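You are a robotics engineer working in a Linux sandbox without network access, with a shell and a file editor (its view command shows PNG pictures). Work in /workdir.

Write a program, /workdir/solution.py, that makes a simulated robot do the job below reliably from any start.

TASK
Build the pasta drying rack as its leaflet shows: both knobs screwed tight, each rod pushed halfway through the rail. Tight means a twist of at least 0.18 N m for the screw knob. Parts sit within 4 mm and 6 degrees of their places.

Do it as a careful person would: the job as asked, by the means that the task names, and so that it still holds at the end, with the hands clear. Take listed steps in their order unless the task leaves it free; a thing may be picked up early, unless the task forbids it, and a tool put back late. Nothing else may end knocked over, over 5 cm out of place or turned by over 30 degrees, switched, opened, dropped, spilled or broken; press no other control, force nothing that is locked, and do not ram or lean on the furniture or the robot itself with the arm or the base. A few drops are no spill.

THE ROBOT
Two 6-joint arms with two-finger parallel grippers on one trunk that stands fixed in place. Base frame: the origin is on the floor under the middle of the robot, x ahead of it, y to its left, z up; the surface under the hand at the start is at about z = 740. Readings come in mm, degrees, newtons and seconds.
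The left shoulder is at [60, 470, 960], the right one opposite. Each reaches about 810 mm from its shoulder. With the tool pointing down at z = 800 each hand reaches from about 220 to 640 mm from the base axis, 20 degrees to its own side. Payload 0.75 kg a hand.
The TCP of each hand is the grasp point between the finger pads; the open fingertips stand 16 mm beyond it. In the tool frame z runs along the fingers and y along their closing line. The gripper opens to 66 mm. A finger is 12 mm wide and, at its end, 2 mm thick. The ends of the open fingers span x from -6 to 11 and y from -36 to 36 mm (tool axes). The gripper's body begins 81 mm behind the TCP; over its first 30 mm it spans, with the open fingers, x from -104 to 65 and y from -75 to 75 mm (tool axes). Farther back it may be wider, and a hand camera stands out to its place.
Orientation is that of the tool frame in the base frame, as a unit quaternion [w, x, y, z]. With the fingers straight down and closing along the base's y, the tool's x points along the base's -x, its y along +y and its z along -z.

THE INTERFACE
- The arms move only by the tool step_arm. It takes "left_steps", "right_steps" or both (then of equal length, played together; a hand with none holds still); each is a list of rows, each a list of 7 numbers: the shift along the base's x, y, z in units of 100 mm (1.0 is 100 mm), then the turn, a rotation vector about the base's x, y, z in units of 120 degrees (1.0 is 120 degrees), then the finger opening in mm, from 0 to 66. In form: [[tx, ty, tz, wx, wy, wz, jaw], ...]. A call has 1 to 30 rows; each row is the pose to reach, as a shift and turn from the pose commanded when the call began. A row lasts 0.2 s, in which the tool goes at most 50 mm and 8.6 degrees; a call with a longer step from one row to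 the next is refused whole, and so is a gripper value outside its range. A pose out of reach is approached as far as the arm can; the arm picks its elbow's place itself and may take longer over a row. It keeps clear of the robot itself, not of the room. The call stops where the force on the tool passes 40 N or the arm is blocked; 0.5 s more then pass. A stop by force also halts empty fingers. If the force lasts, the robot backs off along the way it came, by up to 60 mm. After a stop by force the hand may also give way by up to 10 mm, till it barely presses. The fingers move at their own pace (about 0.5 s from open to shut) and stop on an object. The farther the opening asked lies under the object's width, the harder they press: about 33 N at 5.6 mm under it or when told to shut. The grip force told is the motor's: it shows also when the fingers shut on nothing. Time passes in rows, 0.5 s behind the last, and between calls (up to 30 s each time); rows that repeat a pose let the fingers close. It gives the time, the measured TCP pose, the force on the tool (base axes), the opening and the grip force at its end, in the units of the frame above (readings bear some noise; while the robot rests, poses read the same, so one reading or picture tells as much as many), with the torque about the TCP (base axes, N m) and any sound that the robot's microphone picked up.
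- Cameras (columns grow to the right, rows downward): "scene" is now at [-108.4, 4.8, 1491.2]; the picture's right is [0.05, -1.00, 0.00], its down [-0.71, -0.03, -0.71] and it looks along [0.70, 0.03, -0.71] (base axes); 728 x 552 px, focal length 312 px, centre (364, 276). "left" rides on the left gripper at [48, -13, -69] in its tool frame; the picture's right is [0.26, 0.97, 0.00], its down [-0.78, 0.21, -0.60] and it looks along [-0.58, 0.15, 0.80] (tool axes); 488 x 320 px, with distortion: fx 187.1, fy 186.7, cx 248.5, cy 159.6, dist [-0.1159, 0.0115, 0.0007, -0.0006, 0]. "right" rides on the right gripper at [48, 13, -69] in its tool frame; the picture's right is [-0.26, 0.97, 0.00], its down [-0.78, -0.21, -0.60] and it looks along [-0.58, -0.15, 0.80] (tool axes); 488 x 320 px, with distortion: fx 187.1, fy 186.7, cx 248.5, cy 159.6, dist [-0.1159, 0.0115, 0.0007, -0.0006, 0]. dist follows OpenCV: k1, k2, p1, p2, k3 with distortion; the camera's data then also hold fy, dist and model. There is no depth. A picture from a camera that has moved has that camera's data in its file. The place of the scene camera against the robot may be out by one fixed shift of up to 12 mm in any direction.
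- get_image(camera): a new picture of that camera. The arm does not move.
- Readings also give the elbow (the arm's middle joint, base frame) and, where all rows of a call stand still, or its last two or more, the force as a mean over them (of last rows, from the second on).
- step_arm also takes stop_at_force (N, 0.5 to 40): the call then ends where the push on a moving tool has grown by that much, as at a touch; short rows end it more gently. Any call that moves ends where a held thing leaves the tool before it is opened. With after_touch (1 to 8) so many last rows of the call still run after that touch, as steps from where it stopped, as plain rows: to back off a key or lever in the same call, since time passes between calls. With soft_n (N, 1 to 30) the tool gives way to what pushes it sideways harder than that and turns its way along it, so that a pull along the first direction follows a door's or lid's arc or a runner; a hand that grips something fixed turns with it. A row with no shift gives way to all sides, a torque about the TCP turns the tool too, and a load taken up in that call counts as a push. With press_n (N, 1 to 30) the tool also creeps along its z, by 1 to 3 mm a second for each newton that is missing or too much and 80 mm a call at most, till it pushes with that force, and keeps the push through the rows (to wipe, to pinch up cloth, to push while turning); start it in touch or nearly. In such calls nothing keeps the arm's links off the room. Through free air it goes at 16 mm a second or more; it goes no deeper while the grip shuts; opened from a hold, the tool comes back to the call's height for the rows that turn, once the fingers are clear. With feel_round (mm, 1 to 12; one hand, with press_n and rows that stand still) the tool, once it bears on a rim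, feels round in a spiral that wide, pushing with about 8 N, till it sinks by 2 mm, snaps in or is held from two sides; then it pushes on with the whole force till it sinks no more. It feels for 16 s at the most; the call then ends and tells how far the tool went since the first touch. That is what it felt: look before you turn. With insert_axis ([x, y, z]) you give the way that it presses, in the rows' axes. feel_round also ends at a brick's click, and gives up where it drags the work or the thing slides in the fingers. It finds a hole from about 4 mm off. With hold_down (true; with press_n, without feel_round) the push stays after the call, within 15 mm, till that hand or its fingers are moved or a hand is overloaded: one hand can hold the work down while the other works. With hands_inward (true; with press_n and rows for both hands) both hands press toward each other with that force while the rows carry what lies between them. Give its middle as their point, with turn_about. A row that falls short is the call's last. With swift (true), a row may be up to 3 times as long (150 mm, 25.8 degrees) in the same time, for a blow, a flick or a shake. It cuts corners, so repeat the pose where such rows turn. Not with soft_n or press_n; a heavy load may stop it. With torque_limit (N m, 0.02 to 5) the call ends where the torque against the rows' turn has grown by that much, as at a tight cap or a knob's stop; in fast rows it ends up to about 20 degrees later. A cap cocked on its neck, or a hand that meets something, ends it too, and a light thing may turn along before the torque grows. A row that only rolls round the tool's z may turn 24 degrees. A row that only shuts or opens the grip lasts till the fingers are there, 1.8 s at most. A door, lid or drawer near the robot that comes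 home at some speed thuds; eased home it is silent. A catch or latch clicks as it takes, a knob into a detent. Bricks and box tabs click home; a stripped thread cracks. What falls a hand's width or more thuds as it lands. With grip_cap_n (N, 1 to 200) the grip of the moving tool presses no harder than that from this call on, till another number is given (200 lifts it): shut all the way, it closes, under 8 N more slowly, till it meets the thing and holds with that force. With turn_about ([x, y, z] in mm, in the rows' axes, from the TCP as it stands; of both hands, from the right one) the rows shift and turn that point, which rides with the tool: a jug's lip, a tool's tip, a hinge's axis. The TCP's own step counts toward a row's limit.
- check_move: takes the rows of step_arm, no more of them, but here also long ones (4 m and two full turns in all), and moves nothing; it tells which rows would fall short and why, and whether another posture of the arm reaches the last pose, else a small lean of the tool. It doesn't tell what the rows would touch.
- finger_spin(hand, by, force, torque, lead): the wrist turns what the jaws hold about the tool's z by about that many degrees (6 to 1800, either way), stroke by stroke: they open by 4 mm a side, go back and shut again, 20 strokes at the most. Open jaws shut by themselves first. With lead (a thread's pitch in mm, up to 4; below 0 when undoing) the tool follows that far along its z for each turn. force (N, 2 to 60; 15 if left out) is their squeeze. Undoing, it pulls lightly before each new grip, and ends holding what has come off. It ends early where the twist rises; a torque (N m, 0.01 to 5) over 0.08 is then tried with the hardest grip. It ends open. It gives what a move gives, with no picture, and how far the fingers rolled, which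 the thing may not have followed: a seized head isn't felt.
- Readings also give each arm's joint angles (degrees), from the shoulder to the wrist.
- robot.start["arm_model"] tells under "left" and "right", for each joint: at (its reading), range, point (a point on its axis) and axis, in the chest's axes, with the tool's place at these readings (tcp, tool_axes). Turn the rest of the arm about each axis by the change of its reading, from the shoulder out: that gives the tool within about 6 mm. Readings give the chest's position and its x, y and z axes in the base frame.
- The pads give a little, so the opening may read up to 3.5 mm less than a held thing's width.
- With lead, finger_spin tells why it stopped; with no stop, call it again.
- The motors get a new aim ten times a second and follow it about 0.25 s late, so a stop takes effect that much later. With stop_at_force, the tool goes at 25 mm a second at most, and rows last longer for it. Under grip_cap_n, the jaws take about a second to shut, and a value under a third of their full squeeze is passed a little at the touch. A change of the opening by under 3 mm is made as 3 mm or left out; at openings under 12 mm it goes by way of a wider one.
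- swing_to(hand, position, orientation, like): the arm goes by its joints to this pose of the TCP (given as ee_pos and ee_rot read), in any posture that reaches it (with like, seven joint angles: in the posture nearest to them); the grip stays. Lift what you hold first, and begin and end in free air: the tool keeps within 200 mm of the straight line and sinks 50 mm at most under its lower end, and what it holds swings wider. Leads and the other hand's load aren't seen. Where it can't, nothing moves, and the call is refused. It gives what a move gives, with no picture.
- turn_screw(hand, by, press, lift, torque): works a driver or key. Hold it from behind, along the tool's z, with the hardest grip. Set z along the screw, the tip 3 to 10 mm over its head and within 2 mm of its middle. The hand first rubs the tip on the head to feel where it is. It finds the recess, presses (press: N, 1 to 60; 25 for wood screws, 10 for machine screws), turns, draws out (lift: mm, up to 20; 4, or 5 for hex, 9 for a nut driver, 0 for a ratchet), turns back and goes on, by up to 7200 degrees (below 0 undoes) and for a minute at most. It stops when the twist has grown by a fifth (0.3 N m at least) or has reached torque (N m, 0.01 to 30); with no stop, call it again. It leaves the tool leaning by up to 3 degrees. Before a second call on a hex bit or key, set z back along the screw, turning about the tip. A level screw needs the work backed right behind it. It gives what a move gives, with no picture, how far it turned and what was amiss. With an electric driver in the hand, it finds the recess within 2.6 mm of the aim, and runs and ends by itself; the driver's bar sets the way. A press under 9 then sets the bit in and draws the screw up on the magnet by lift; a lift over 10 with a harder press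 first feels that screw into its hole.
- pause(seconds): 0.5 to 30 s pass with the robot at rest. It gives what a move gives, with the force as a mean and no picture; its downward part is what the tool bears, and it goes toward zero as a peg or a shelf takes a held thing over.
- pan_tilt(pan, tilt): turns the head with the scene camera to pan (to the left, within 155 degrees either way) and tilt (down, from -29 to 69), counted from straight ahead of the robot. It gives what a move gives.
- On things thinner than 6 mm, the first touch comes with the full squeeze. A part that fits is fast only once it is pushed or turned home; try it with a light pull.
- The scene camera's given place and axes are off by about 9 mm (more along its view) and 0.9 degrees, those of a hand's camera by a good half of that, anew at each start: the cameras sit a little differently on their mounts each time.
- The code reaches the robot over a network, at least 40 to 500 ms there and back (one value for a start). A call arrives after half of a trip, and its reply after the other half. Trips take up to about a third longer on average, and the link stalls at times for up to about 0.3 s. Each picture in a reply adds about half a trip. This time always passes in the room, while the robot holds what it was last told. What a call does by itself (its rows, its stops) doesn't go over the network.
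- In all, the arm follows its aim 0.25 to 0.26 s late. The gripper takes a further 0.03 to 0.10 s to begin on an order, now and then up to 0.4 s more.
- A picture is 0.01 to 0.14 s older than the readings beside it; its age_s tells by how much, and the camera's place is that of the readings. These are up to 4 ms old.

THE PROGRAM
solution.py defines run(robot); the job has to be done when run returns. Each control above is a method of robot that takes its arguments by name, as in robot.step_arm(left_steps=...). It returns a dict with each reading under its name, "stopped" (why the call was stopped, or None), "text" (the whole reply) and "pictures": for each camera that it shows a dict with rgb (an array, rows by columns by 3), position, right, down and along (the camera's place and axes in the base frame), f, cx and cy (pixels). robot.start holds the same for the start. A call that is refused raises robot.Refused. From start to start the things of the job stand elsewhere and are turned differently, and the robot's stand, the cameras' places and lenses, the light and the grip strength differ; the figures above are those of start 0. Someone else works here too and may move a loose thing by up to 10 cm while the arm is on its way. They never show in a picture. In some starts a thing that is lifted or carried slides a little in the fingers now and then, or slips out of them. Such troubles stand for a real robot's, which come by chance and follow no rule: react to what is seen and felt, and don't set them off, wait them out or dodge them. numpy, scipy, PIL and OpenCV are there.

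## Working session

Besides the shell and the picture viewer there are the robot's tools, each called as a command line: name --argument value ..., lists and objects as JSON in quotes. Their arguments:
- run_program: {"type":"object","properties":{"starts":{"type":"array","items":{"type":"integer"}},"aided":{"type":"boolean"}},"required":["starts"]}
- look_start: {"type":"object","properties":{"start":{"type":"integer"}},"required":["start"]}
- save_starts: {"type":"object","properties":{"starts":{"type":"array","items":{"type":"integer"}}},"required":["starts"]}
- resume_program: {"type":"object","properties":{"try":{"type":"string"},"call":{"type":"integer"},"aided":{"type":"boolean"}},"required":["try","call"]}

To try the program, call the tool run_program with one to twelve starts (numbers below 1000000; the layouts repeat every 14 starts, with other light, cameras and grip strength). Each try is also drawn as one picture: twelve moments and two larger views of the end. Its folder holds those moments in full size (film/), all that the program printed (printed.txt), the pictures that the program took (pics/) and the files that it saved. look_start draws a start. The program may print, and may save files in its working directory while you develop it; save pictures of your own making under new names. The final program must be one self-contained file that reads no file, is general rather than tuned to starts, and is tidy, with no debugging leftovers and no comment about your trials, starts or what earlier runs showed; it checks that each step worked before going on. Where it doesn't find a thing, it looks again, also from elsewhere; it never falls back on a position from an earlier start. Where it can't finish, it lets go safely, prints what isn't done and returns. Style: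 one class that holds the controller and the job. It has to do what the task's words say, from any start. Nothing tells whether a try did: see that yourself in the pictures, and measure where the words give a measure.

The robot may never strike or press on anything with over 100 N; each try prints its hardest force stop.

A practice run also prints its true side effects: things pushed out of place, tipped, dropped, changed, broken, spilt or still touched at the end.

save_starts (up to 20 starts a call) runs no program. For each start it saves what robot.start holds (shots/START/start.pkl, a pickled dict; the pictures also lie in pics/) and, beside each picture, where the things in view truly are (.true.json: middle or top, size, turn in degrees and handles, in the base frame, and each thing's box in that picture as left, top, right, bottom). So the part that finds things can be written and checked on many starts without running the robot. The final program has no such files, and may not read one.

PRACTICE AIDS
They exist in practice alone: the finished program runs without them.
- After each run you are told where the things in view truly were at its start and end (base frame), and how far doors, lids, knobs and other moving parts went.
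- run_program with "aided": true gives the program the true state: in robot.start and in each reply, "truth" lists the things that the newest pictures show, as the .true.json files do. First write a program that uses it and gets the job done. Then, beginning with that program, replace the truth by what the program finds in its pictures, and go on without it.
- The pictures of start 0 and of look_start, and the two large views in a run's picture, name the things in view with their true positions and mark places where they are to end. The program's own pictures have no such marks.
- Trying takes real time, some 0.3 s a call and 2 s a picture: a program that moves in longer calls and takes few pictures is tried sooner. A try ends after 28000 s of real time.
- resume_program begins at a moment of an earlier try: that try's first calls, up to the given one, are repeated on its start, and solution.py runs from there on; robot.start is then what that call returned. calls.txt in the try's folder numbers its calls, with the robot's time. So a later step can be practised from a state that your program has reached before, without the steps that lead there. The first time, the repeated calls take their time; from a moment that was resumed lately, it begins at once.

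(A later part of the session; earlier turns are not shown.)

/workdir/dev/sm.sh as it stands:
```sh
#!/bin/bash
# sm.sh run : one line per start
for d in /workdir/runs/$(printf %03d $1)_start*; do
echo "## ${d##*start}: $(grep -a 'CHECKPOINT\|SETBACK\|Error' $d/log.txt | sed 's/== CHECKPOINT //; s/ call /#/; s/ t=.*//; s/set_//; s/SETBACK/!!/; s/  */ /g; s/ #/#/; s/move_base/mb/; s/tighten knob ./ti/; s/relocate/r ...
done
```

run_program --starts '[124,125,126,127,128,129,130,131,132,133,134,135]'

```text
start 124: the program ran to its end; ended at 1104 s after 774 calls; force stops 0; side effects: none; picture: runs/025_start124/film.png
truly, at the start (base frame, mm): slate base middle [486.0, -13.0, 760.0], turned 30.0 degrees; square post middle [489.0, -200.0, 832.0], turned -82.0 degrees; square post middle [655.0, -231.0, 832.0], turned -125.0 degrees; drilled rail middle [590.0, -289.0, 752.0], turned 4.0 degrees; drying rod middle [412.0, 409.0, 758.0], turned -81.0 degrees; drying rod middle [417.0, 380.0, 758.0], turned -81.0 degrees; drying rod middle [422.0, 350.0, 758.0], turned -81.0 degrees; drying rod middle [427.0, 320.0, 758.0], turned -81.0 degrees; drying rod middle [432.0, 291.0, 758.0], turned -81.0 degrees; drying rod middle [436.0, 261.0, 758.0], turned -81.0 degrees; drying rod middle [441.0, 232.0, 758.0], turned -81.0 degrees; screw knob middle [589.0, -424.0, 754.0], turned 156.0 degrees; screw knob middle [454.0, -355.0, 754.0], turned 161.0 degrees; rod rest middle [426.0, 322.0, 749.0], turned -81.0 degrees; icing nozzle middle [445.0, -460.0, 760.0], turned -90.0 degrees
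truly, at the end (base frame, mm): slate base middle [382.0, 22.0, 760.0], turned 81.0 degrees; square post middle [403.0, 151.0, 850.0], turned -101.0 degrees; square post middle [361.0, -106.0, 850.0], turned -100.0 degrees; drilled rail middle [382.0, 22.0, 920.0], turned 81.0 degrees; drying rod middle [397.0, 116.0, 919.0], turned -99.0 degrees; drying rod middle [392.0, 85.0, 919.0], turned -99.0 degrees; drying rod middle [388.0, 53.0, 919.0], turned -99.0 degrees; drying rod middle [383.0, 21.0, 919.0], turned -99.0 degrees; drying rod middle [377.0, -10.0, 919.0], turned 81.0 degrees; drying rod middle [373.0, -42.0, 919.0], turned 82.0 degrees; drying rod middle [366.0, -73.0, 919.0], turned 81.0 degrees; screw knob middle [403.0, 151.0, 946.0], turned -93.0 degrees; screw knob middle [361.0, -106.0, 946.0], turned 137.0 degrees; icing nozzle middle [445.0, -460.0, 760.0], turned -90.0 degrees; icing nozzle middle [457.0, -515.0, 760.0], turned -90.0 degrees; rod rest middle [425.0, 323.0, 749.0], turned -81.0 degrees
The rack is built.
real 1630 cpu 108

start 125: the program ran to its end; ended at 1326 s after 838 calls; force stops 0; side effects: none; picture: runs/025_start125/film.png
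truly, at the start (base frame, mm): slate base middle [598.0, 16.0, 760.0], turned -90.0 degrees; square post middle [511.0, -246.0, 832.0], turned -53.0 degrees; square post middle [744.0, -167.0, 832.0], turned -119.0 degrees; drilled rail middle [718.0, -315.0, 752.0], turned -2.0 degrees; drying rod middle [525.0, 429.0, 758.0], turned -92.0 degrees; drying rod middle [524.0, 399.0, 758.0], turned -92.0 degrees; drying rod middle [523.0, 369.0, 758.0], turned -92.0 degrees; drying rod middle [522.0, 339.0, 758.0], turned -92.0 degrees; drying rod middle [521.0, 309.0, 758.0], turned -92.0 degrees; drying rod middle [520.0, 279.0, 758.0], turned -92.0 degrees; drying rod middle [519.0, 249.0, 758.0], turned -92.0 degrees; screw knob middle [426.0, 47.0, 754.0], turned 58.0 degrees; screw knob middle [313.0, -178.0, 754.0], turned -102.0 degrees; rod rest middle [522.0, 341.0, 749.0], turned -92.0 degrees
truly, at the end (base frame, mm): slate base middle [372.0, 29.0, 760.0], turned -105.0 degrees; square post middle [406.0, 155.0, 850.0], turned 74.0 degrees; square post middle [338.0, -96.0, 850.0], turned 164.0 degrees; drilled rail middle [372.0, 29.0, 920.0], turned 75.0 degrees; drying rod middle [399.0, 121.0, 919.0], turned -105.0 degrees; drying rod middle [390.0, 91.0, 919.0], turned -105.0 degrees; drying rod middle [383.0, 59.0, 919.0], turned -104.0 degrees; drying rod middle [373.0, 28.0, 919.0], turned -105.0 degrees; drying rod middle [363.0, -2.0, 919.0], turned -104.0 degrees; drying rod middle [355.0, -32.0, 919.0], turned -106.0 degrees; drying rod middle [348.0, -64.0, 919.0], turned -105.0 degrees; screw knob middle [338.0, -96.0, 946.0], turned 21.0 degrees; screw knob middle [406.0, 155.0, 946.0], turned 150.0 degrees; icing nozzle middle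 [495.0, -460.0, 760.0], turned -90.0 degrees
The rack is built.
real 1974 cpu 115

start 126: the program ran to its end; ended at 1402 s after 801 calls; force stops 0; side effects: none; picture: runs/025_start126/film.png
truly, at the start (base frame, mm): slate base middle [381.0, 98.0, 760.0], turned 124.0 degrees; square post middle [473.0, -149.0, 832.0], turned -120.0 degrees; square post middle [626.0, -43.0, 832.0], turned -69.0 degrees; drilled rail middle [549.0, -213.0, 752.0], turned -179.0 degrees; drying rod middle [476.0, 519.0, 758.0], turned -80.0 degrees; drying rod middle [481.0, 489.0, 758.0], turned -80.0 degrees; drying rod middle [487.0, 460.0, 758.0], turned -80.0 degrees; drying rod middle [492.0, 430.0, 758.0], turned -80.0 degrees; drying rod middle [497.0, 401.0, 758.0], turned -80.0 degrees; drying rod middle [502.0, 371.0, 758.0], turned -80.0 degrees; drying rod middle [508.0, 342.0, 758.0], turned -80.0 degrees; screw knob middle [580.0, -296.0, 754.0], turned -12.0 degrees; screw knob middle [588.0, 80.0, 754.0], turned 60.0 degrees; rod rest middle [492.0, 432.0, 749.0], turned -80.0 degrees; icing nozzle middle [445.0, -360.0, 760.0], turned -90.0 degrees
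truly, at the end (base frame, mm): slate base middle [353.0, 30.0, 760.0], turned 82.0 degrees; square post middle [336.0, -99.0, 850.0], turned 171.0 degrees; square post middle [371.0, 159.0, 850.0], turned -10.0 degrees; drilled rail middle [353.0, 30.0, 920.0], turned -98.0 degrees; drying rod middle [366.0, 125.0, 919.0], turned -98.0 degrees; drying rod middle [363.0, 93.0, 919.0], turned -98.0 degrees; drying rod middle [356.0, 62.0, 919.0], turned -98.0 degrees; drying rod middle [352.0, 30.0, 919.0], turned -98.0 degrees; drying rod middle [349.0, -2.0, 919.0], turned -98.0 degrees; drying rod middle [345.0, -34.0, 919.0], turned -98.0 degrees; drying rod middle [339.0, -65.0, 919.0], turned -98.0 degrees; screw knob middle [336.0, -99.0, 946.0], turned -60.0 degrees; screw knob middle [371.0, 159.0, 946.0], turned 44.0 degrees; icing nozzle middle [457.0, -415.0, 760.0], turned -90.0 degrees; icing nozzle middle [445.0, -470.0, 760.0], turned -90.0 degrees; icing nozzle middle [445.0, -360.0, 760.0], turned -90.0 degrees
Setback: the base 1 is not where it was
The rack is built.
real 1940 cpu 109

start 127: the program ran to its end; ended at 1542 s after 1019 calls; force stops 0; side effects: none; picture: runs/025_start127/film.png
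truly, at the start (base frame, mm): slate base middle [463.0, 88.0, 760.0], turned 156.0 degrees; square post middle [703.0, -42.0, 832.0], turned -110.0 degrees; square post middle [541.0, -119.0, 832.0], turned -89.0 degrees; drilled rail middle [637.0, -245.0, 752.0], turned 178.0 degrees; drying rod middle [461.0, 451.0, 758.0], turned -126.0 degrees; drying rod middle [443.0, 427.0, 758.0], turned -126.0 degrees; drying rod middle [426.0, 403.0, 758.0], turned -126.0 degrees; drying rod middle [408.0, 378.0, 758.0], turned -126.0 degrees; drying rod middle [391.0, 354.0, 758.0], turned -126.0 degrees; drying rod middle [373.0, 330.0, 758.0], turned -126.0 degrees; drying rod middle [356.0, 305.0, 758.0], turned -126.0 degrees; screw knob middle [365.0, -157.0, 754.0], turned 149.0 degrees; screw knob middle [483.0, -140.0, 754.0], turned 166.0 degrees; rod rest middle [409.0, 380.0, 749.0], turned -126.0 degrees; icing nozzle middle [445.0, -360.0, 760.0], turned -90.0 degrees; pasta rack leaflet middle [801.0, 241.0, 873.0], turned -97.0 degrees
truly, at the end (base frame, mm): slate base middle [367.0, 52.0, 760.0], turned 85.0 degrees; square post middle [379.0, 181.0, 851.0], turned -5.0 degrees; square post middle [357.0, -77.0, 851.0], turned -5.0 degrees; drilled rail middle [368.0, 52.0, 920.0], turned -94.0 degrees; drying rod middle [376.0, 147.0, 920.0], turned -94.0 degrees; drying rod middle [370.0, 51.0, 919.0], turned -95.0 degrees; drying rod middle [362.0, -44.0, 919.0], turned -95.0 degrees; drying rod middle [364.0, -12.0, 919.0], turned -93.0 degrees; drying rod middle [374.0, 115.0, 919.0], turned -94.0 degrees; drying rod middle [371.0, 83.0, 919.0], turned -94.0 degrees; drying rod middle [365.0, 20.0, 919.0], turned -93.0 degrees; screw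 knob middle [380.0, 181.0, 946.0], turned 62.0 degrees; screw knob middle [358.0, -77.0, 946.0], turned 158.0 degrees; icing nozzle middle [457.0, -415.0, 760.0], turned -90.0 degrees; icing nozzle middle [445.0, -470.0, 760.0], turned -90.0 degrees; icing nozzle middle [445.0, -360.0, 760.0], turned -90.0 degrees
The rack is built.
real 2255 cpu 147

start 128: the program ran to its end; ended at 1320 s after 872 calls; force stops 0; side effects: none; picture: runs/025_start128/film.png
truly, at the start (base frame, mm): slate base middle [473.0, -69.0, 760.0], turned 176.0 degrees; square post middle [579.0, -178.0, 832.0], turned -87.0 degrees; square post middle [698.0, -142.0, 832.0], turned -91.0 degrees; drilled rail middle [671.0, -256.0, 752.0], turned -4.0 degrees; drying rod middle [383.0, 453.0, 758.0], turned -71.0 degrees; drying rod middle [393.0, 425.0, 758.0], turned -71.0 degrees; drying rod middle [402.0, 397.0, 758.0], turned -71.0 degrees; drying rod middle [412.0, 368.0, 758.0], turned -71.0 degrees; drying rod middle [421.0, 340.0, 758.0], turned -71.0 degrees; drying rod middle [431.0, 311.0, 758.0], turned -71.0 degrees; drying rod middle [441.0, 283.0, 758.0], turned -71.0 degrees; screw knob middle [424.0, 46.0, 754.0], turned 103.0 degrees; screw knob middle [324.0, -195.0, 754.0], turned -35.0 degrees; rod rest middle [411.0, 370.0, 749.0], turned -71.0 degrees; icing nozzle middle [445.0, -410.0, 760.0], turned -90.0 degrees; pasta rack leaflet middle [797.0, 116.0, 873.0], turned -85.0 degrees
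truly, at the end (base frame, mm): slate base middle [352.0, 19.0, 760.0], turned 85.0 degrees; square post middle [364.0, 149.0, 850.0], turned -97.0 degrees; square post middle [339.0, -110.0, 850.0], turned -97.0 degrees; drilled rail middle [351.0, 19.0, 920.0], turned 85.0 degrees; drying rod middle [359.0, 114.0, 919.0], turned -95.0 degrees; drying rod middle [359.0, 82.0, 919.0], turned -95.0 degrees; drying rod middle [354.0, 51.0, 919.0], turned -95.0 degrees; drying rod middle [352.0, 18.0, 919.0], turned -95.0 degrees; drying rod middle [349.0, -13.0, 919.0], turned 85.0 degrees; drying rod middle [346.0, -45.0, 919.0], turned 84.0 degrees; drying rod middle [343.0, -77.0, 919.0], turned 87.0 degrees; screw knob middle [339.0, -110.0, 946.0], turned -179.0 degrees; screw knob middle [364.0, 149.0, 946.0], turned -155.0 degrees; rod rest middle [411.0, 369.0, 749.0], turned -71.0 degrees; icing nozzle middle [445.0, -410.0, 760.0], turned -90.0 degrees; icing nozzle middle [457.0, -465.0, 760.0], turned -90.0 degrees
Setback: the knob 2 is not where it was
Setback: the knob 2 has shifted in the fingers
The rack is built.
real 1926 cpu 129

start 129: the program ran to its end; ended at 1240 s after 760 calls; force stops 0; side effects: none; picture: runs/025_start129/film.png
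truly, at the start (base frame, mm): slate base middle [562.0, 112.0, 760.0], turned -3.0 degrees; square post middle [575.0, -183.0, 832.0], turned -95.0 degrees; square post middle [673.0, -115.0, 832.0], turned -114.0 degrees; drilled rail middle [666.0, -366.0, 752.0], turned -29.0 degrees; drying rod middle [520.0, 418.0, 758.0], turned -54.0 degrees; drying rod middle [538.0, 394.0, 758.0], turned -54.0 degrees; drying rod middle [556.0, 370.0, 758.0], turned -54.0 degrees; drying rod middle [574.0, 346.0, 758.0], turned -54.0 degrees; drying rod middle [592.0, 322.0, 758.0], turned -54.0 degrees; drying rod middle [609.0, 298.0, 758.0], turned -54.0 degrees; drying rod middle [627.0, 273.0, 758.0], turned -54.0 degrees; screw knob middle [439.0, -116.0, 754.0], turned -142.0 degrees; screw knob middle [386.0, -11.0, 754.0], turned 37.0 degrees; rod rest middle [573.0, 347.0, 749.0], turned -54.0 degrees
truly, at the end (base frame, mm): slate base middle [346.0, 33.0, 760.0], turned 79.0 degrees; square post middle [371.0, 160.0, 850.0], turned -103.0 degrees; square post middle [320.0, -95.0, 850.0], turned 167.0 degrees; drilled rail middle [345.0, 33.0, 920.0], turned 79.0 degrees; drying rod middle [366.0, 127.0, 919.0], turned 79.0 degrees; drying rod middle [358.0, 96.0, 919.0], turned 79.0 degrees; drying rod middle [351.0, 64.0, 919.0], turned 79.0 degrees; drying rod middle [345.0, 33.0, 919.0], turned -101.0 degrees; drying rod middle [338.0, 2.0, 919.0], turned -101.0 degrees; drying rod middle [333.0, -30.0, 919.0], turned -101.0 degrees; drying rod middle [326.0, -61.0, 919.0], turned -102.0 degrees; screw knob middle [371.0, 160.0, 946.0], turned 134.0 degrees; screw knob middle [320.0, -95.0, 946.0], turned 28.0 degrees; icing nozzle middle [495.0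, -460.0, 760.0], turned -90.0 degrees
The rack is built.
real 1765 cpu 101

start 130: the program ran to its end; ended at 1503 s after 800 calls; force stops 0; side effects: none; picture: runs/025_start130/film.png
truly, at the start (base frame, mm): slate base middle [429.0, 209.0, 760.0], turned 179.0 degrees; square post middle [554.0, -115.0, 832.0], turned -128.0 degrees; square post middle [723.0, -77.0, 832.0], turned -102.0 degrees; drilled rail middle [644.0, -297.0, 752.0], turned -164.0 degrees; drying rod middle [480.0, 490.0, 758.0], turned -87.0 degrees; drying rod middle [481.0, 460.0, 758.0], turned -87.0 degrees; drying rod middle [483.0, 430.0, 758.0], turned -87.0 degrees; drying rod middle [485.0, 400.0, 758.0], turned -87.0 degrees; drying rod middle [487.0, 370.0, 758.0], turned -87.0 degrees; drying rod middle [488.0, 340.0, 758.0], turned -87.0 degrees; drying rod middle [490.0, 310.0, 758.0], turned -87.0 degrees; screw knob middle [333.0, -202.0, 754.0], turned -53.0 degrees; screw knob middle [616.0, -168.0, 754.0], turned -70.0 degrees; rod rest middle [485.0, 402.0, 749.0], turned -87.0 degrees; pasta rack leaflet middle [795.0, 384.0, 873.0], turned -97.0 degrees
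truly, at the end (base frame, mm): slate base middle [365.0, 37.0, 760.0], turned -101.0 degrees; square post middle [341.0, -91.0, 850.0], turned -102.0 degrees; square post middle [389.0, 165.0, 850.0], turned -102.0 degrees; drilled rail middle [364.0, 37.0, 920.0], turned -100.0 degrees; drying rod middle [380.0, 131.0, 919.0], turned -100.0 degrees; drying rod middle [377.0, 99.0, 919.0], turned -100.0 degrees; drying rod middle [370.0, 68.0, 919.0], turned -100.0 degrees; drying rod middle [365.0, 36.0, 919.0], turned -100.0 degrees; drying rod middle [357.0, 5.0, 919.0], turned -100.0 degrees; drying rod middle [353.0, -27.0, 919.0], turned -100.0 degrees; drying rod middle [347.0, -58.0, 919.0], turned -100.0 degrees; screw knob middle [341.0, -91.0, 946.0], turned -31.0 degrees; screw knob middle [389.0, 165.0, 946.0], turned -110.0 degrees; icing nozzle middle [457.0, -415.0, 760.0], turned -90.0 degrees; icing nozzle middle [445.0, -470.0, 760.0], turned -90.0 degrees; icing nozzle middle [445.0, -360.0, 760.0], turned -90.0 degrees
The rack is built.
real 2031 cpu 113

start 131: the program ran to its end; ended at 1238 s after 744 calls; force stops 0; side effects: none; picture: runs/025_start131/film.png
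truly, at the start (base frame, mm): slate base middle [554.0, -66.0, 760.0], turned -16.0 degrees; square post middle [641.0, -197.0, 832.0], turned -88.0 degrees; square post middle [711.0, -238.0, 832.0], turned -82.0 degrees; drilled rail middle [585.0, -329.0, 752.0], turned -174.0 degrees; drying rod middle [469.0, 290.0, 758.0], turned -72.0 degrees; drying rod middle [478.0, 261.0, 758.0], turned -72.0 degrees; drying rod middle [488.0, 233.0, 758.0], turned -72.0 degrees; drying rod middle [497.0, 204.0, 758.0], turned -72.0 degrees; drying rod middle [507.0, 176.0, 758.0], turned -72.0 degrees; drying rod middle [516.0, 147.0, 758.0], turned -72.0 degrees; drying rod middle [526.0, 119.0, 758.0], turned -72.0 degrees; screw knob middle [484.0, -210.0, 754.0], turned -160.0 degrees; screw knob middle [588.0, -233.0, 754.0], turned -52.0 degrees; icing nozzle middle [495.0, -460.0, 760.0], turned -90.0 degrees; rod rest middle [497.0, 206.0, 749.0], turned -72.0 degrees; icing nozzle middle [507.0, -515.0, 760.0], turned -90.0 degrees
truly, at the end (base frame, mm): slate base middle [313.0, 14.0, 760.0], turned -88.0 degrees; square post middle [309.0, 144.0, 851.0], turned 1.0 degrees; square post middle [318.0, -115.0, 851.0], turned -89.0 degrees; drilled rail middle [314.0, 15.0, 920.0], turned -88.0 degrees; drying rod middle [312.0, 110.0, 919.0], turned -88.0 degrees; drying rod middle [312.0, 78.0, 919.0], turned -89.0 degrees; drying rod middle [315.0, 46.0, 919.0], turned 92.0 degrees; drying rod middle [314.0, 14.0, 919.0], turned 92.0 degrees; drying rod middle [315.0, -18.0, 919.0], turned -88.0 degrees; drying rod middle [317.0, -50.0, 919.0], turned -88.0 degrees; drying rod middle [318.0, -82.0, 919.0], turned -88.0 degrees; screw knob middle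 [318.0, -115.0, 946.0], turned -178.0 degrees; screw knob middle [310.0, 144.0, 946.0], turned 31.0 degrees; icing nozzle middle [495.0, -460.0, 760.0], turned -90.0 degrees
The rack is built.
real 1767 cpu 105

start 132: the program ran to its end; ended at 1079 s after 800 calls; force stops 0; side effects: none; picture: runs/025_start132/film.png
truly, at the start (base frame, mm): slate base middle [455.0, 109.0, 760.0], turned -87.0 degrees; square post middle [559.0, -82.0, 832.0], turned -119.0 degrees; square post middle [729.0, -121.0, 832.0], turned -108.0 degrees; drilled rail middle [626.0, -276.0, 752.0], turned 27.0 degrees; drying rod middle [547.0, 533.0, 758.0], turned -105.0 degrees; drying rod middle [540.0, 504.0, 758.0], turned -105.0 degrees; drying rod middle [532.0, 475.0, 758.0], turned -105.0 degrees; drying rod middle [524.0, 446.0, 758.0], turned -105.0 degrees; drying rod middle [516.0, 417.0, 758.0], turned -105.0 degrees; drying rod middle [508.0, 388.0, 758.0], turned -105.0 degrees; drying rod middle [501.0, 359.0, 758.0], turned -105.0 degrees; screw knob middle [561.0, 189.0, 754.0], turned 20.0 degrees; screw knob middle [616.0, 121.0, 754.0], turned 145.0 degrees; rod rest middle [524.0, 447.0, 749.0], turned -105.0 degrees; icing nozzle middle [445.0, -360.0, 760.0], turned -90.0 degrees; icing nozzle middle [457.0, -415.0, 760.0], turned -90.0 degrees
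truly, at the end (base frame, mm): slate base middle [363.0, 21.0, 760.0], turned -102.0 degrees; square post middle [391.0, 149.0, 850.0], turned -103.0 degrees; square post middle [335.0, -106.0, 850.0], turned 77.0 degrees; drilled rail middle [363.0, 21.0, 920.0], turned 78.0 degrees; drying rod middle [384.0, 114.0, 919.0], turned -102.0 degrees; drying rod middle [377.0, 83.0, 919.0], turned -102.0 degrees; drying rod middle [371.0, 52.0, 919.0], turned -102.0 degrees; drying rod middle [362.0, 21.0, 919.0], turned -102.0 degrees; drying rod middle [357.0, -11.0, 919.0], turned -102.0 degrees; drying rod middle [351.0, -42.0, 919.0], turned -102.0 degrees; drying rod middle [343.0, -72.0, 919.0], turned -102.0 degrees; screw knob middle [391.0, 149.0, 946.0], turned -20.0 degrees; screw knob middle [335.0, -106.0, 946.0], turned 113.0 degrees; icing nozzle middle [457.0, -415.0, 760.0], turned -90.0 degrees; icing nozzle middle [445.0, -470.0, 760.0], turned -90.0 degrees; icing nozzle middle [445.0, -360.0, 760.0], turned -90.0 degrees
The rack is built.
real 1723 cpu 106

start 133: the program ran to its end; ended at 1013 s after 691 calls; force stops 0; side effects: none; picture: runs/025_start133/film.png
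truly, at the start (base frame, mm): slate base middle [374.0, 171.0, 760.0], turned -93.0 degrees; square post middle [483.0, -61.0, 832.0], turned -120.0 degrees; square post middle [713.0, 99.0, 832.0], turned -83.0 degrees; drilled rail middle [447.0, -162.0, 752.0], turned -11.0 degrees; drying rod middle [476.0, 555.0, 758.0], turned -87.0 degrees; drying rod middle [478.0, 525.0, 758.0], turned -87.0 degrees; drying rod middle [479.0, 495.0, 758.0], turned -87.0 degrees; drying rod middle [480.0, 465.0, 758.0], turned -87.0 degrees; drying rod middle [482.0, 435.0, 758.0], turned -87.0 degrees; drying rod middle [483.0, 405.0, 758.0], turned -87.0 degrees; drying rod middle [484.0, 375.0, 758.0], turned -87.0 degrees; screw knob middle [500.0, 34.0, 754.0], turned -113.0 degrees; screw knob middle [507.0, 263.0, 754.0], turned 32.0 degrees; rod rest middle [480.0, 467.0, 749.0], turned -87.0 degrees; icing nozzle middle [445.0, -260.0, 760.0], turned -90.0 degrees; icing nozzle middle [457.0, -315.0, 760.0], turned -90.0 degrees
truly, at the end (base frame, mm): slate base middle [360.0, 62.0, 760.0], turned -92.0 degrees; square post middle [365.0, 192.0, 850.0], turned 176.0 degrees; square post middle [356.0, -68.0, 850.0], turned -94.0 degrees; drilled rail middle [360.0, 62.0, 920.0], turned -92.0 degrees; drying rod middle [362.0, 158.0, 919.0], turned -91.0 degrees; drying rod middle [362.0, 125.0, 919.0], turned -92.0 degrees; drying rod middle [362.0, 93.0, 919.0], turned -92.0 degrees; drying rod middle [361.0, 61.0, 919.0], turned -92.0 degrees; drying rod middle [361.0, 29.0, 919.0], turned -92.0 degrees; drying rod middle [359.0, -3.0, 919.0], turned -92.0 degrees; drying rod middle [358.0, -35.0, 919.0], turned -92.0 degrees; screw knob middle [356.0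, -68.0, 946.0], turned -179.0 degrees; screw knob middle [365.0, 192.0, 946.0], turned -39.0 degrees; icing nozzle middle [445.0, -370.0, 760.0], turned -90.0 degrees; icing nozzle middle [457.0, -425.0, 760.0], turned -90.0 degrees; icing nozzle middle [457.0, -315.0, 760.0], turned -90.0 degrees
The rack is built.
real 1531 cpu 95

start 134: the program ran to its end; ended at 1259 s after 828 calls; force stops 0; side effects: none; picture: runs/025_start134/film.png
truly, at the start (base frame, mm): slate base middle [608.0, 33.0, 760.0], turned -60.0 degrees; square post middle [527.0, -194.0, 832.0], turned -123.0 degrees; square post middle [662.0, -240.0, 832.0], turned -123.0 degrees; drilled rail middle [553.0, -326.0, 752.0], turned 6.0 degrees; drying rod middle [525.0, 429.0, 758.0], turned -126.0 degrees; drying rod middle [508.0, 405.0, 758.0], turned -126.0 degrees; drying rod middle [490.0, 381.0, 758.0], turned -126.0 degrees; drying rod middle [472.0, 357.0, 758.0], turned -126.0 degrees; drying rod middle [454.0, 333.0, 758.0], turned -126.0 degrees; drying rod middle [437.0, 308.0, 758.0], turned -126.0 degrees; drying rod middle [419.0, 284.0, 758.0], turned -126.0 degrees; screw knob middle [404.0, -95.0, 754.0], turned -109.0 degrees; screw knob middle [392.0, -1.0, 754.0], turned 119.0 degrees; rod rest middle [473.0, 358.0, 749.0], turned -126.0 degrees
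truly, at the end (base frame, mm): slate base middle [362.0, 27.0, 760.0], turned -99.0 degrees; square post middle [342.0, -102.0, 850.0], turned -10.0 degrees; square post middle [382.0, 155.0, 851.0], turned -100.0 degrees; drilled rail middle [362.0, 27.0, 920.0], turned 81.0 degrees; drying rod middle [375.0, 121.0, 919.0], turned -99.0 degrees; drying rod middle [372.0, 89.0, 919.0], turned -99.0 degrees; drying rod middle [366.0, 58.0, 919.0], turned -99.0 degrees; drying rod middle [362.0, 26.0, 919.0], turned -99.0 degrees; drying rod middle [357.0, -5.0, 919.0], turned -98.0 degrees; drying rod middle [352.0, -37.0, 919.0], turned -99.0 degrees; drying rod middle [349.0, -69.0, 919.0], turned -99.0 degrees; screw knob middle [342.0, -102.0, 946.0], turned -47.0 degrees; screw knob middle [382.0, 155.0, 946.0], turned -120.0 degrees; icing nozzle middle [495.0, -410.0, 760.0], turned -90.0 degrees; icing nozzle middle [507.0, -465.0, 760.0], turned -90.0 degrees
Setback: the knob 1 has shifted in the fingers
The rack is built.
real 1859 cpu 117

start 135: the program ran to its end; ended at 1366 s after 756 calls; force stops 0; side effects: none; picture: runs/025_start135/film.png
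truly, at the start (base frame, mm): slate base middle [449.0, 97.0, 760.0], turned 97.0 degrees; square post middle [642.0, -38.0, 832.0], turned -100.0 degrees; square post middle [701.0, -70.0, 832.0], turned -90.0 degrees; drilled rail middle [521.0, -214.0, 752.0], turned -1.0 degrees; drying rod middle [509.0, 488.0, 758.0], turned -92.0 degrees; drying rod middle [508.0, 458.0, 758.0], turned -92.0 degrees; drying rod middle [507.0, 428.0, 758.0], turned -92.0 degrees; drying rod middle [506.0, 398.0, 758.0], turned -92.0 degrees; drying rod middle [504.0, 368.0, 758.0], turned -92.0 degrees; drying rod middle [503.0, 338.0, 758.0], turned -92.0 degrees; drying rod middle [502.0, 308.0, 758.0], turned -92.0 degrees; screw knob middle [518.0, -335.0, 754.0], turned 143.0 degrees; screw knob middle [617.0, -114.0, 754.0], turned 43.0 degrees; rod rest middle [506.0, 399.0, 749.0], turned -92.0 degrees; icing nozzle middle [445.0, -360.0, 760.0], turned -90.0 degrees
truly, at the end (base frame, mm): slate base middle [355.0, 19.0, 760.0], turned 79.0 degrees; square post middle [379.0, 147.0, 850.0], turned -12.0 degrees; square post middle [330.0, -108.0, 850.0], turned -102.0 degrees; drilled rail middle [354.0, 20.0, 920.0], turned 79.0 degrees; drying rod middle [373.0, 114.0, 919.0], turned -101.0 degrees; drying rod middle [367.0, 82.0, 919.0], turned -101.0 degrees; drying rod middle [361.0, 51.0, 919.0], turned -101.0 degrees; drying rod middle [354.0, 19.0, 919.0], turned -101.0 degrees; drying rod middle [348.0, -12.0, 919.0], turned -101.0 degrees; drying rod middle [342.0, -44.0, 919.0], turned -101.0 degrees; drying rod middle [335.0, -75.0, 919.0], turned -101.0 degrees; screw knob middle [330.0, -109.0, 946.0], turned 3.0 degrees; screw knob middle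 [379.0, 147.0, 946.0], turned 3.0 degrees; icing nozzle middle [457.0, -415.0, 760.0], turned -90.0 degrees; icing nozzle middle [445.0, -470.0, 760.0], turned -90.0 degrees; icing nozzle middle [445.0, -360.0, 760.0], turned -90.0 degrees
The rack is built.
real 1907 cpu 103
```

View /workdir/runs/025_start128/film.png

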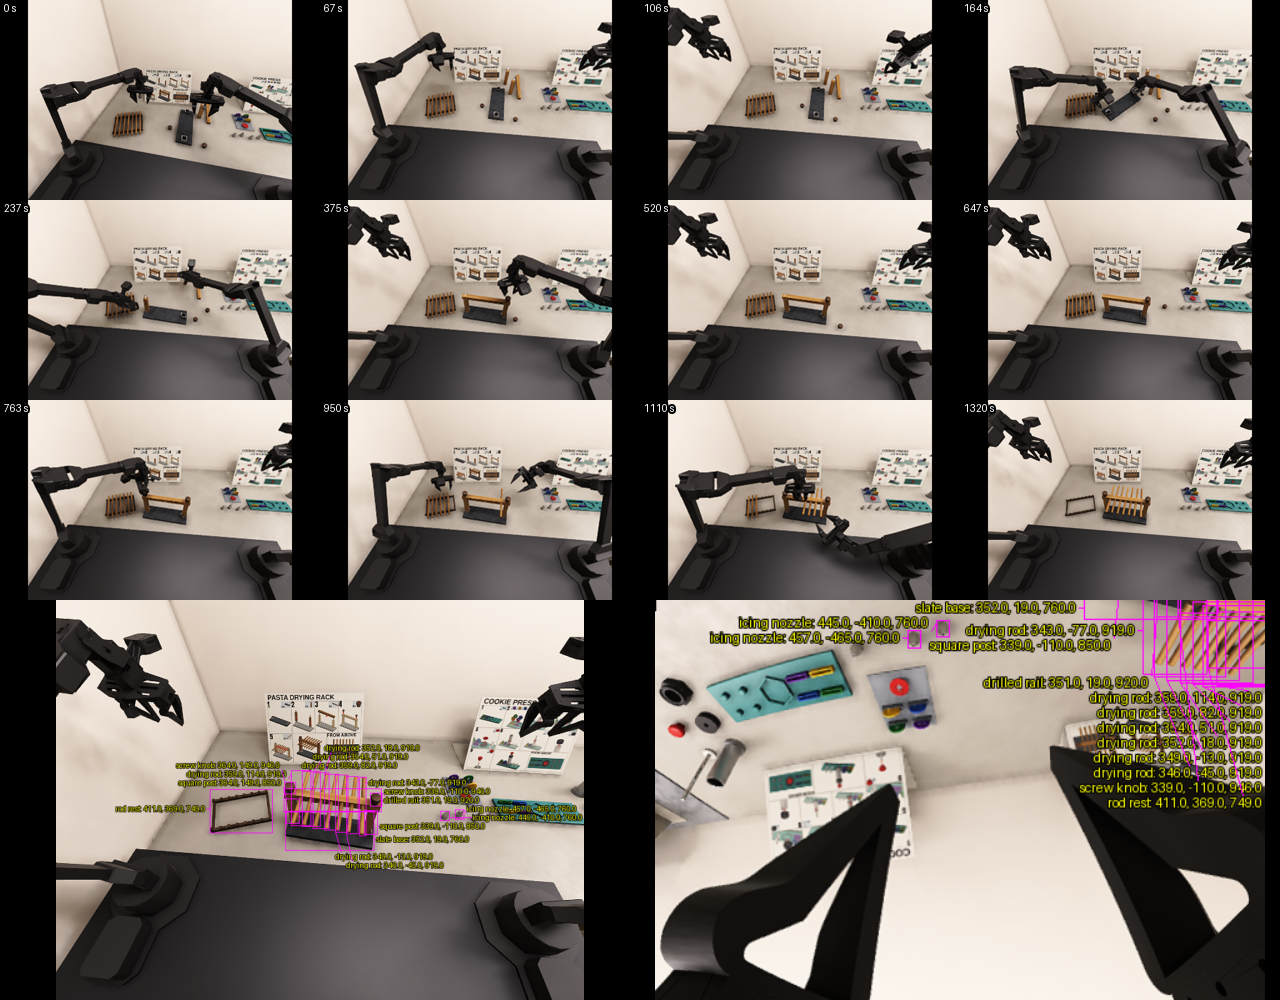

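```bash
cd /workdir; cp -r src dev/src_025; dev/sm.sh 25 | cut -c1-700; grep -ah 'TEXT' runs/025_start*/log.txt | sed 's/#[0-9]* //; s/[0-9.]\+/N/g' | sort | uniq -c | sort -rn | cut -c1-220; grep -ah ' torque ' runs/025_start*/log.txt | awk '{printf "%.2f ", $2}'
```

```text
## 124: scan#5 mb#40 mb#56 mb#70 post#70 post#104 rail#137 knob#170 ti#203 knob#255 ti#290 rod#348 rod#395 rod#457 rod#501 rod#546 rod#592 rod#636 verify#686 reseat rod 1#702 verify#722 reseat rod 1#737 verify#754 end#774  t=1103.9
## 125: scan#5 mb#41 reloc knob 1#41 mb#61 mb#76 mb#89 mb#104 post#104 post#154 reloc post 2#154 post#172 rail#208 knob#239 ti#274 knob#335 ti#367 rod#424 rod#489 rod#538 reseat rod 2#580 rod#598 rod#657 rod#700 rod#745 verify#821 end#838  t=1326.0
## 126: scan#5 mb#39 mb#53 !! the base 1 is not where it was  recover#57 scan#64 mb#85 mb#98 mb#111 post#111 post#143 rail#193 knob#225 ti#263 knob#318 ti#351 rod#405 rod#450 rod#506 rod#548 rod#593 rod#651 rod#699 verify#748 reseat rod 4#763 verify#784 end#801  t=1401.9
## 127: scan#5 mb#42 mb#55 mb#68 mb#81 post#81 post#114 reloc post 2#114 post#135 rail#173 knob#206 ti#237 knob#298 ti#329 rod#398 rod#511 rod#558 rod#602 rod#664 rod#714 rod#767 verify#809 reseat rod 4#825 reseat rod 5#857 reseat rod 6#872 verify#887 reseat rod 5#902 verify#931 reseat rod 2#949 verify#964 reseat rod 1#979 verify#1001 end#1019  t=1541.8
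## 128: scan#5 mb#40 reloc knob 1#40 mb#59 mb#72 mb#85 mb#99 post#99 post#131 rail#164 knob#198 ti#230 knob#313 !! the knob 2 is not where it was  recover#317 scan#323 knob#346 !! the knob 2 has shifted in the fingers  recover#374 scan#389 knob#407 ti#442 rod#500 reseat rod 3#554 rod#578 rod#624 rod#665 rod#717 rod#759 rod#812 verify#854 end#872  t=1319.5
## 129: scan#5 mb#42 reloc knob 1#42 mb#60 mb#73 mb#87 mb#100 post#100 post#132 rail#163 knob#196 ti#229 knob#285 ti#317 rod#374 rod#424 rod#467 rod#555 rod#600 rod#648 rod#691 verify#743 end#760  t=1240.2
## 130: scan#5 mb#41 mb#55 mb#73 mb#87 post#87 post#118 reloc post 2#118 post#136 rail#168 knob#199 ti#246 knob#303 ti#338 rod#393 rod#435 rod#480 rod#531 rod#575 rod#616 rod#659 verify#708 reseat rod 1#723 reseat rod 2#741 reseat rod 4#765 verify#783 end#800  t=1503.1
## 131: scan#5 mb#38 mb#52 mb#70 mb#83 mb#97 post#97 post#152 rail#183 knob#216 ti#248 knob#303 ti#337 rod#393 rod#435 rod#487 rod#532 rod#576 rod#623 rod#675 verify#727 end#744  t=1237.5
## 132: scan#6 mb#39 mb#52 mb#65 post#65 post#108 reloc post 2#108 post#130 rail#162 knob#195 ti#231 knob#285 ti#316 rod#378 rod#422 rod#490 rod#544 rod#597 reseat rod 6#651 rod#678 rod#741 verify#783 end#800  t=1079.0
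## 133: scan#6 mb#38 mb#53 post#53 post#87 reloc post 2#87 post#106 rail#146 knob#180 ti#212 knob#268 ti#299 rod#360 rod#408 rod#450 rod#495 rod#541 rod#583 rod#630 verify#674 end#691  t=1013.4
## 134: scan#5 mb#39 reloc knob 1#39 mb#57 reloc knob 2#57 mb#78 mb#91 mb#104 mb#117 mb#130 post#130 post#162 rail#204 knob#235 ti#268 knob#325 !! the knob 1 has shifted in the fingers  recover#347 scan#361 knob#379 ti#410 rod#466 rod#540 rod#584 rod#629 rod#673 rod#716 rod#761 verify#809 end#828  t=1258.8
## 135: scan#5 mb#38 mb#54 mb#67 post#67 reloc post 1#67 post#85 post#117 reloc post 2#117 post#136 rail#193 knob#238 ti#270 knob#327 ti#361 rod#419 rod#461 rod#504 rod#548 rod#602 rod#646 rod#690 verify#739 end#756  t=1366.3
     12    step_arm TEXT ['stopped in row N (right hand): the torque grew by the amount asked; the commanded pose is now the measured one']
     10    step_arm TEXT ['stopped in row N (left hand): the torque grew by the amount asked; the commanded pose is now the measured one']
      2    step_arm TEXT ['right hand out of reach, approached as far as the arm can: row N (row N: the arm is stretched; short by N mm and N degrees)']
      1    step_arm TEXT ['stopped in row N (left hand): the held thing left the tool; the commanded pose is now the measured one']
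0.00 0.38 0.00 0.40 0.00 0.30 0.35 0.00 0.33 0.00 0.29 0.00 0.44 0.12 0.26 0.37 0.00 0.24 0.21 0.25 0.17 0.28 0.00 0.28 0.00 0.41 0.00 0.47 0.00 0.52 0.00 0.50 0.00 0.48 0.00 0.63 0.00 0.39 0.00 0.45 0.00 0.44 0.00 0.51 0.00 0.39 0.00 0.42 0.00 0.56 0.00 0.43 
```

```bash
cd /workdir; for s in 124 125 126 127 128 129 130 131 132 133 134 135; do echo "## $s"; grep -a '^   stroke\|^   torque\|CHECKPOINT tighten' runs/025_start$s/log.txt | awk '/CHECK/{printf "\n "} /stroke/{gsub(/[\[\],]/," "); printf "%s ", $5} /^   torque/{printf "T%.2f(w%s) ", $2,$3}'; echo; done
```

```text
## 124

 0.0 0.03 0.04 0.04 0.03 0.04 0.03 0.06 T0.38(w30.3) 
 0.04 0.04 0.02 0.05 0.01 0.03 0.05 0.18 T0.40(w30.3) 
## 125

 0.05 0.02 0.04 0.01 0.04 0.03 0.06 0.02 T0.30(w30.2) 
 0.01 0.04 0.02 0.01 0.04 0.06 0.0 0.01 T0.35(w30.5) 
## 126

 0.05 0.07 0.04 0.04 -0.01 0.02 0.0 0.03 T0.33(w30.2) 
 0.08 0.07 0.0 0.0 0.04 0.08 0.02 0.14 T0.29(w30.4) 
## 127

 0.04 0.05 0.03 0.05 0.05 0.03 0.0 -0.01 T0.44(w30.0) 
 0.02 0.05 0.05 0.03 0.02 0.04 0.16 T0.12(w30.2) T0.26(w30.2) T0.37(w30.2) 
## 128

 0.02 0.03 0.06 0.05 0.05 0.02 0.08 0.0 T0.24(w28.3) T0.21(w28.3) T0.25(w30.4) T0.17(w29.7) T0.28(w30.4) 
 0.02 0.02 0.01 0.05 0.05 0.04 0.03 0.05 T0.28(w30.4) 
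## 129

 0.04 0.1 0.07 0.08 0.08 0.03 0.05 0.04 T0.41(w29.9) 
 0.0 0.04 0.01 0.02 0.02 0.05 0.04 0.05 T0.47(w30.2) 
## 130

 -0.01 0.01 0.03 0.02 -0.01 0.0 0.04 0.17 T0.52(w29.3) 
 0.04 0.03 0.03 0.04 0.01 0.02 0.01 0.24 T0.50(w30.2) 
## 131

 0.05 0.07 0.04 0.03 0.03 0.05 0.02 -0.01 T0.48(w29.4) 
 0.04 0.01 0.05 0.03 0.01 0.01 0.07 0.13 T0.63(w29.6) 
## 132

 0.0 0.03 0.0 0.01 0.01 0.03 0.05 0.05 T0.39(w30.0) 
 0.01 0.01 0.04 0.0 -0.01 0.0 0.0 0.2 T0.45(w30.0) 
## 133

 0.0 0.0 0.05 0.03 0.06 0.05 0.02 0.13 T0.44(w30.2) 
 0.03 0.05 -0.01 0.03 0.03 0.01 0.06 0.12 T0.51(w30.0) 
## 134

 0.04 0.07 0.05 0.01 0.02 0.04 0.02 -0.01 T0.39(w29.9) 
 0.03 0.02 0.0 0.02 0.02 0.0 0.03 0.26 T0.42(w30.1) 
## 135

 0.03 0.06 0.06 0.03 0.01 0.03 0.05 0.06 T0.56(w30.2) 
 0.04 0.08 -0.01 0.0 0.06 0.05 0.02 0.19 T0.43(w30.2) 
```

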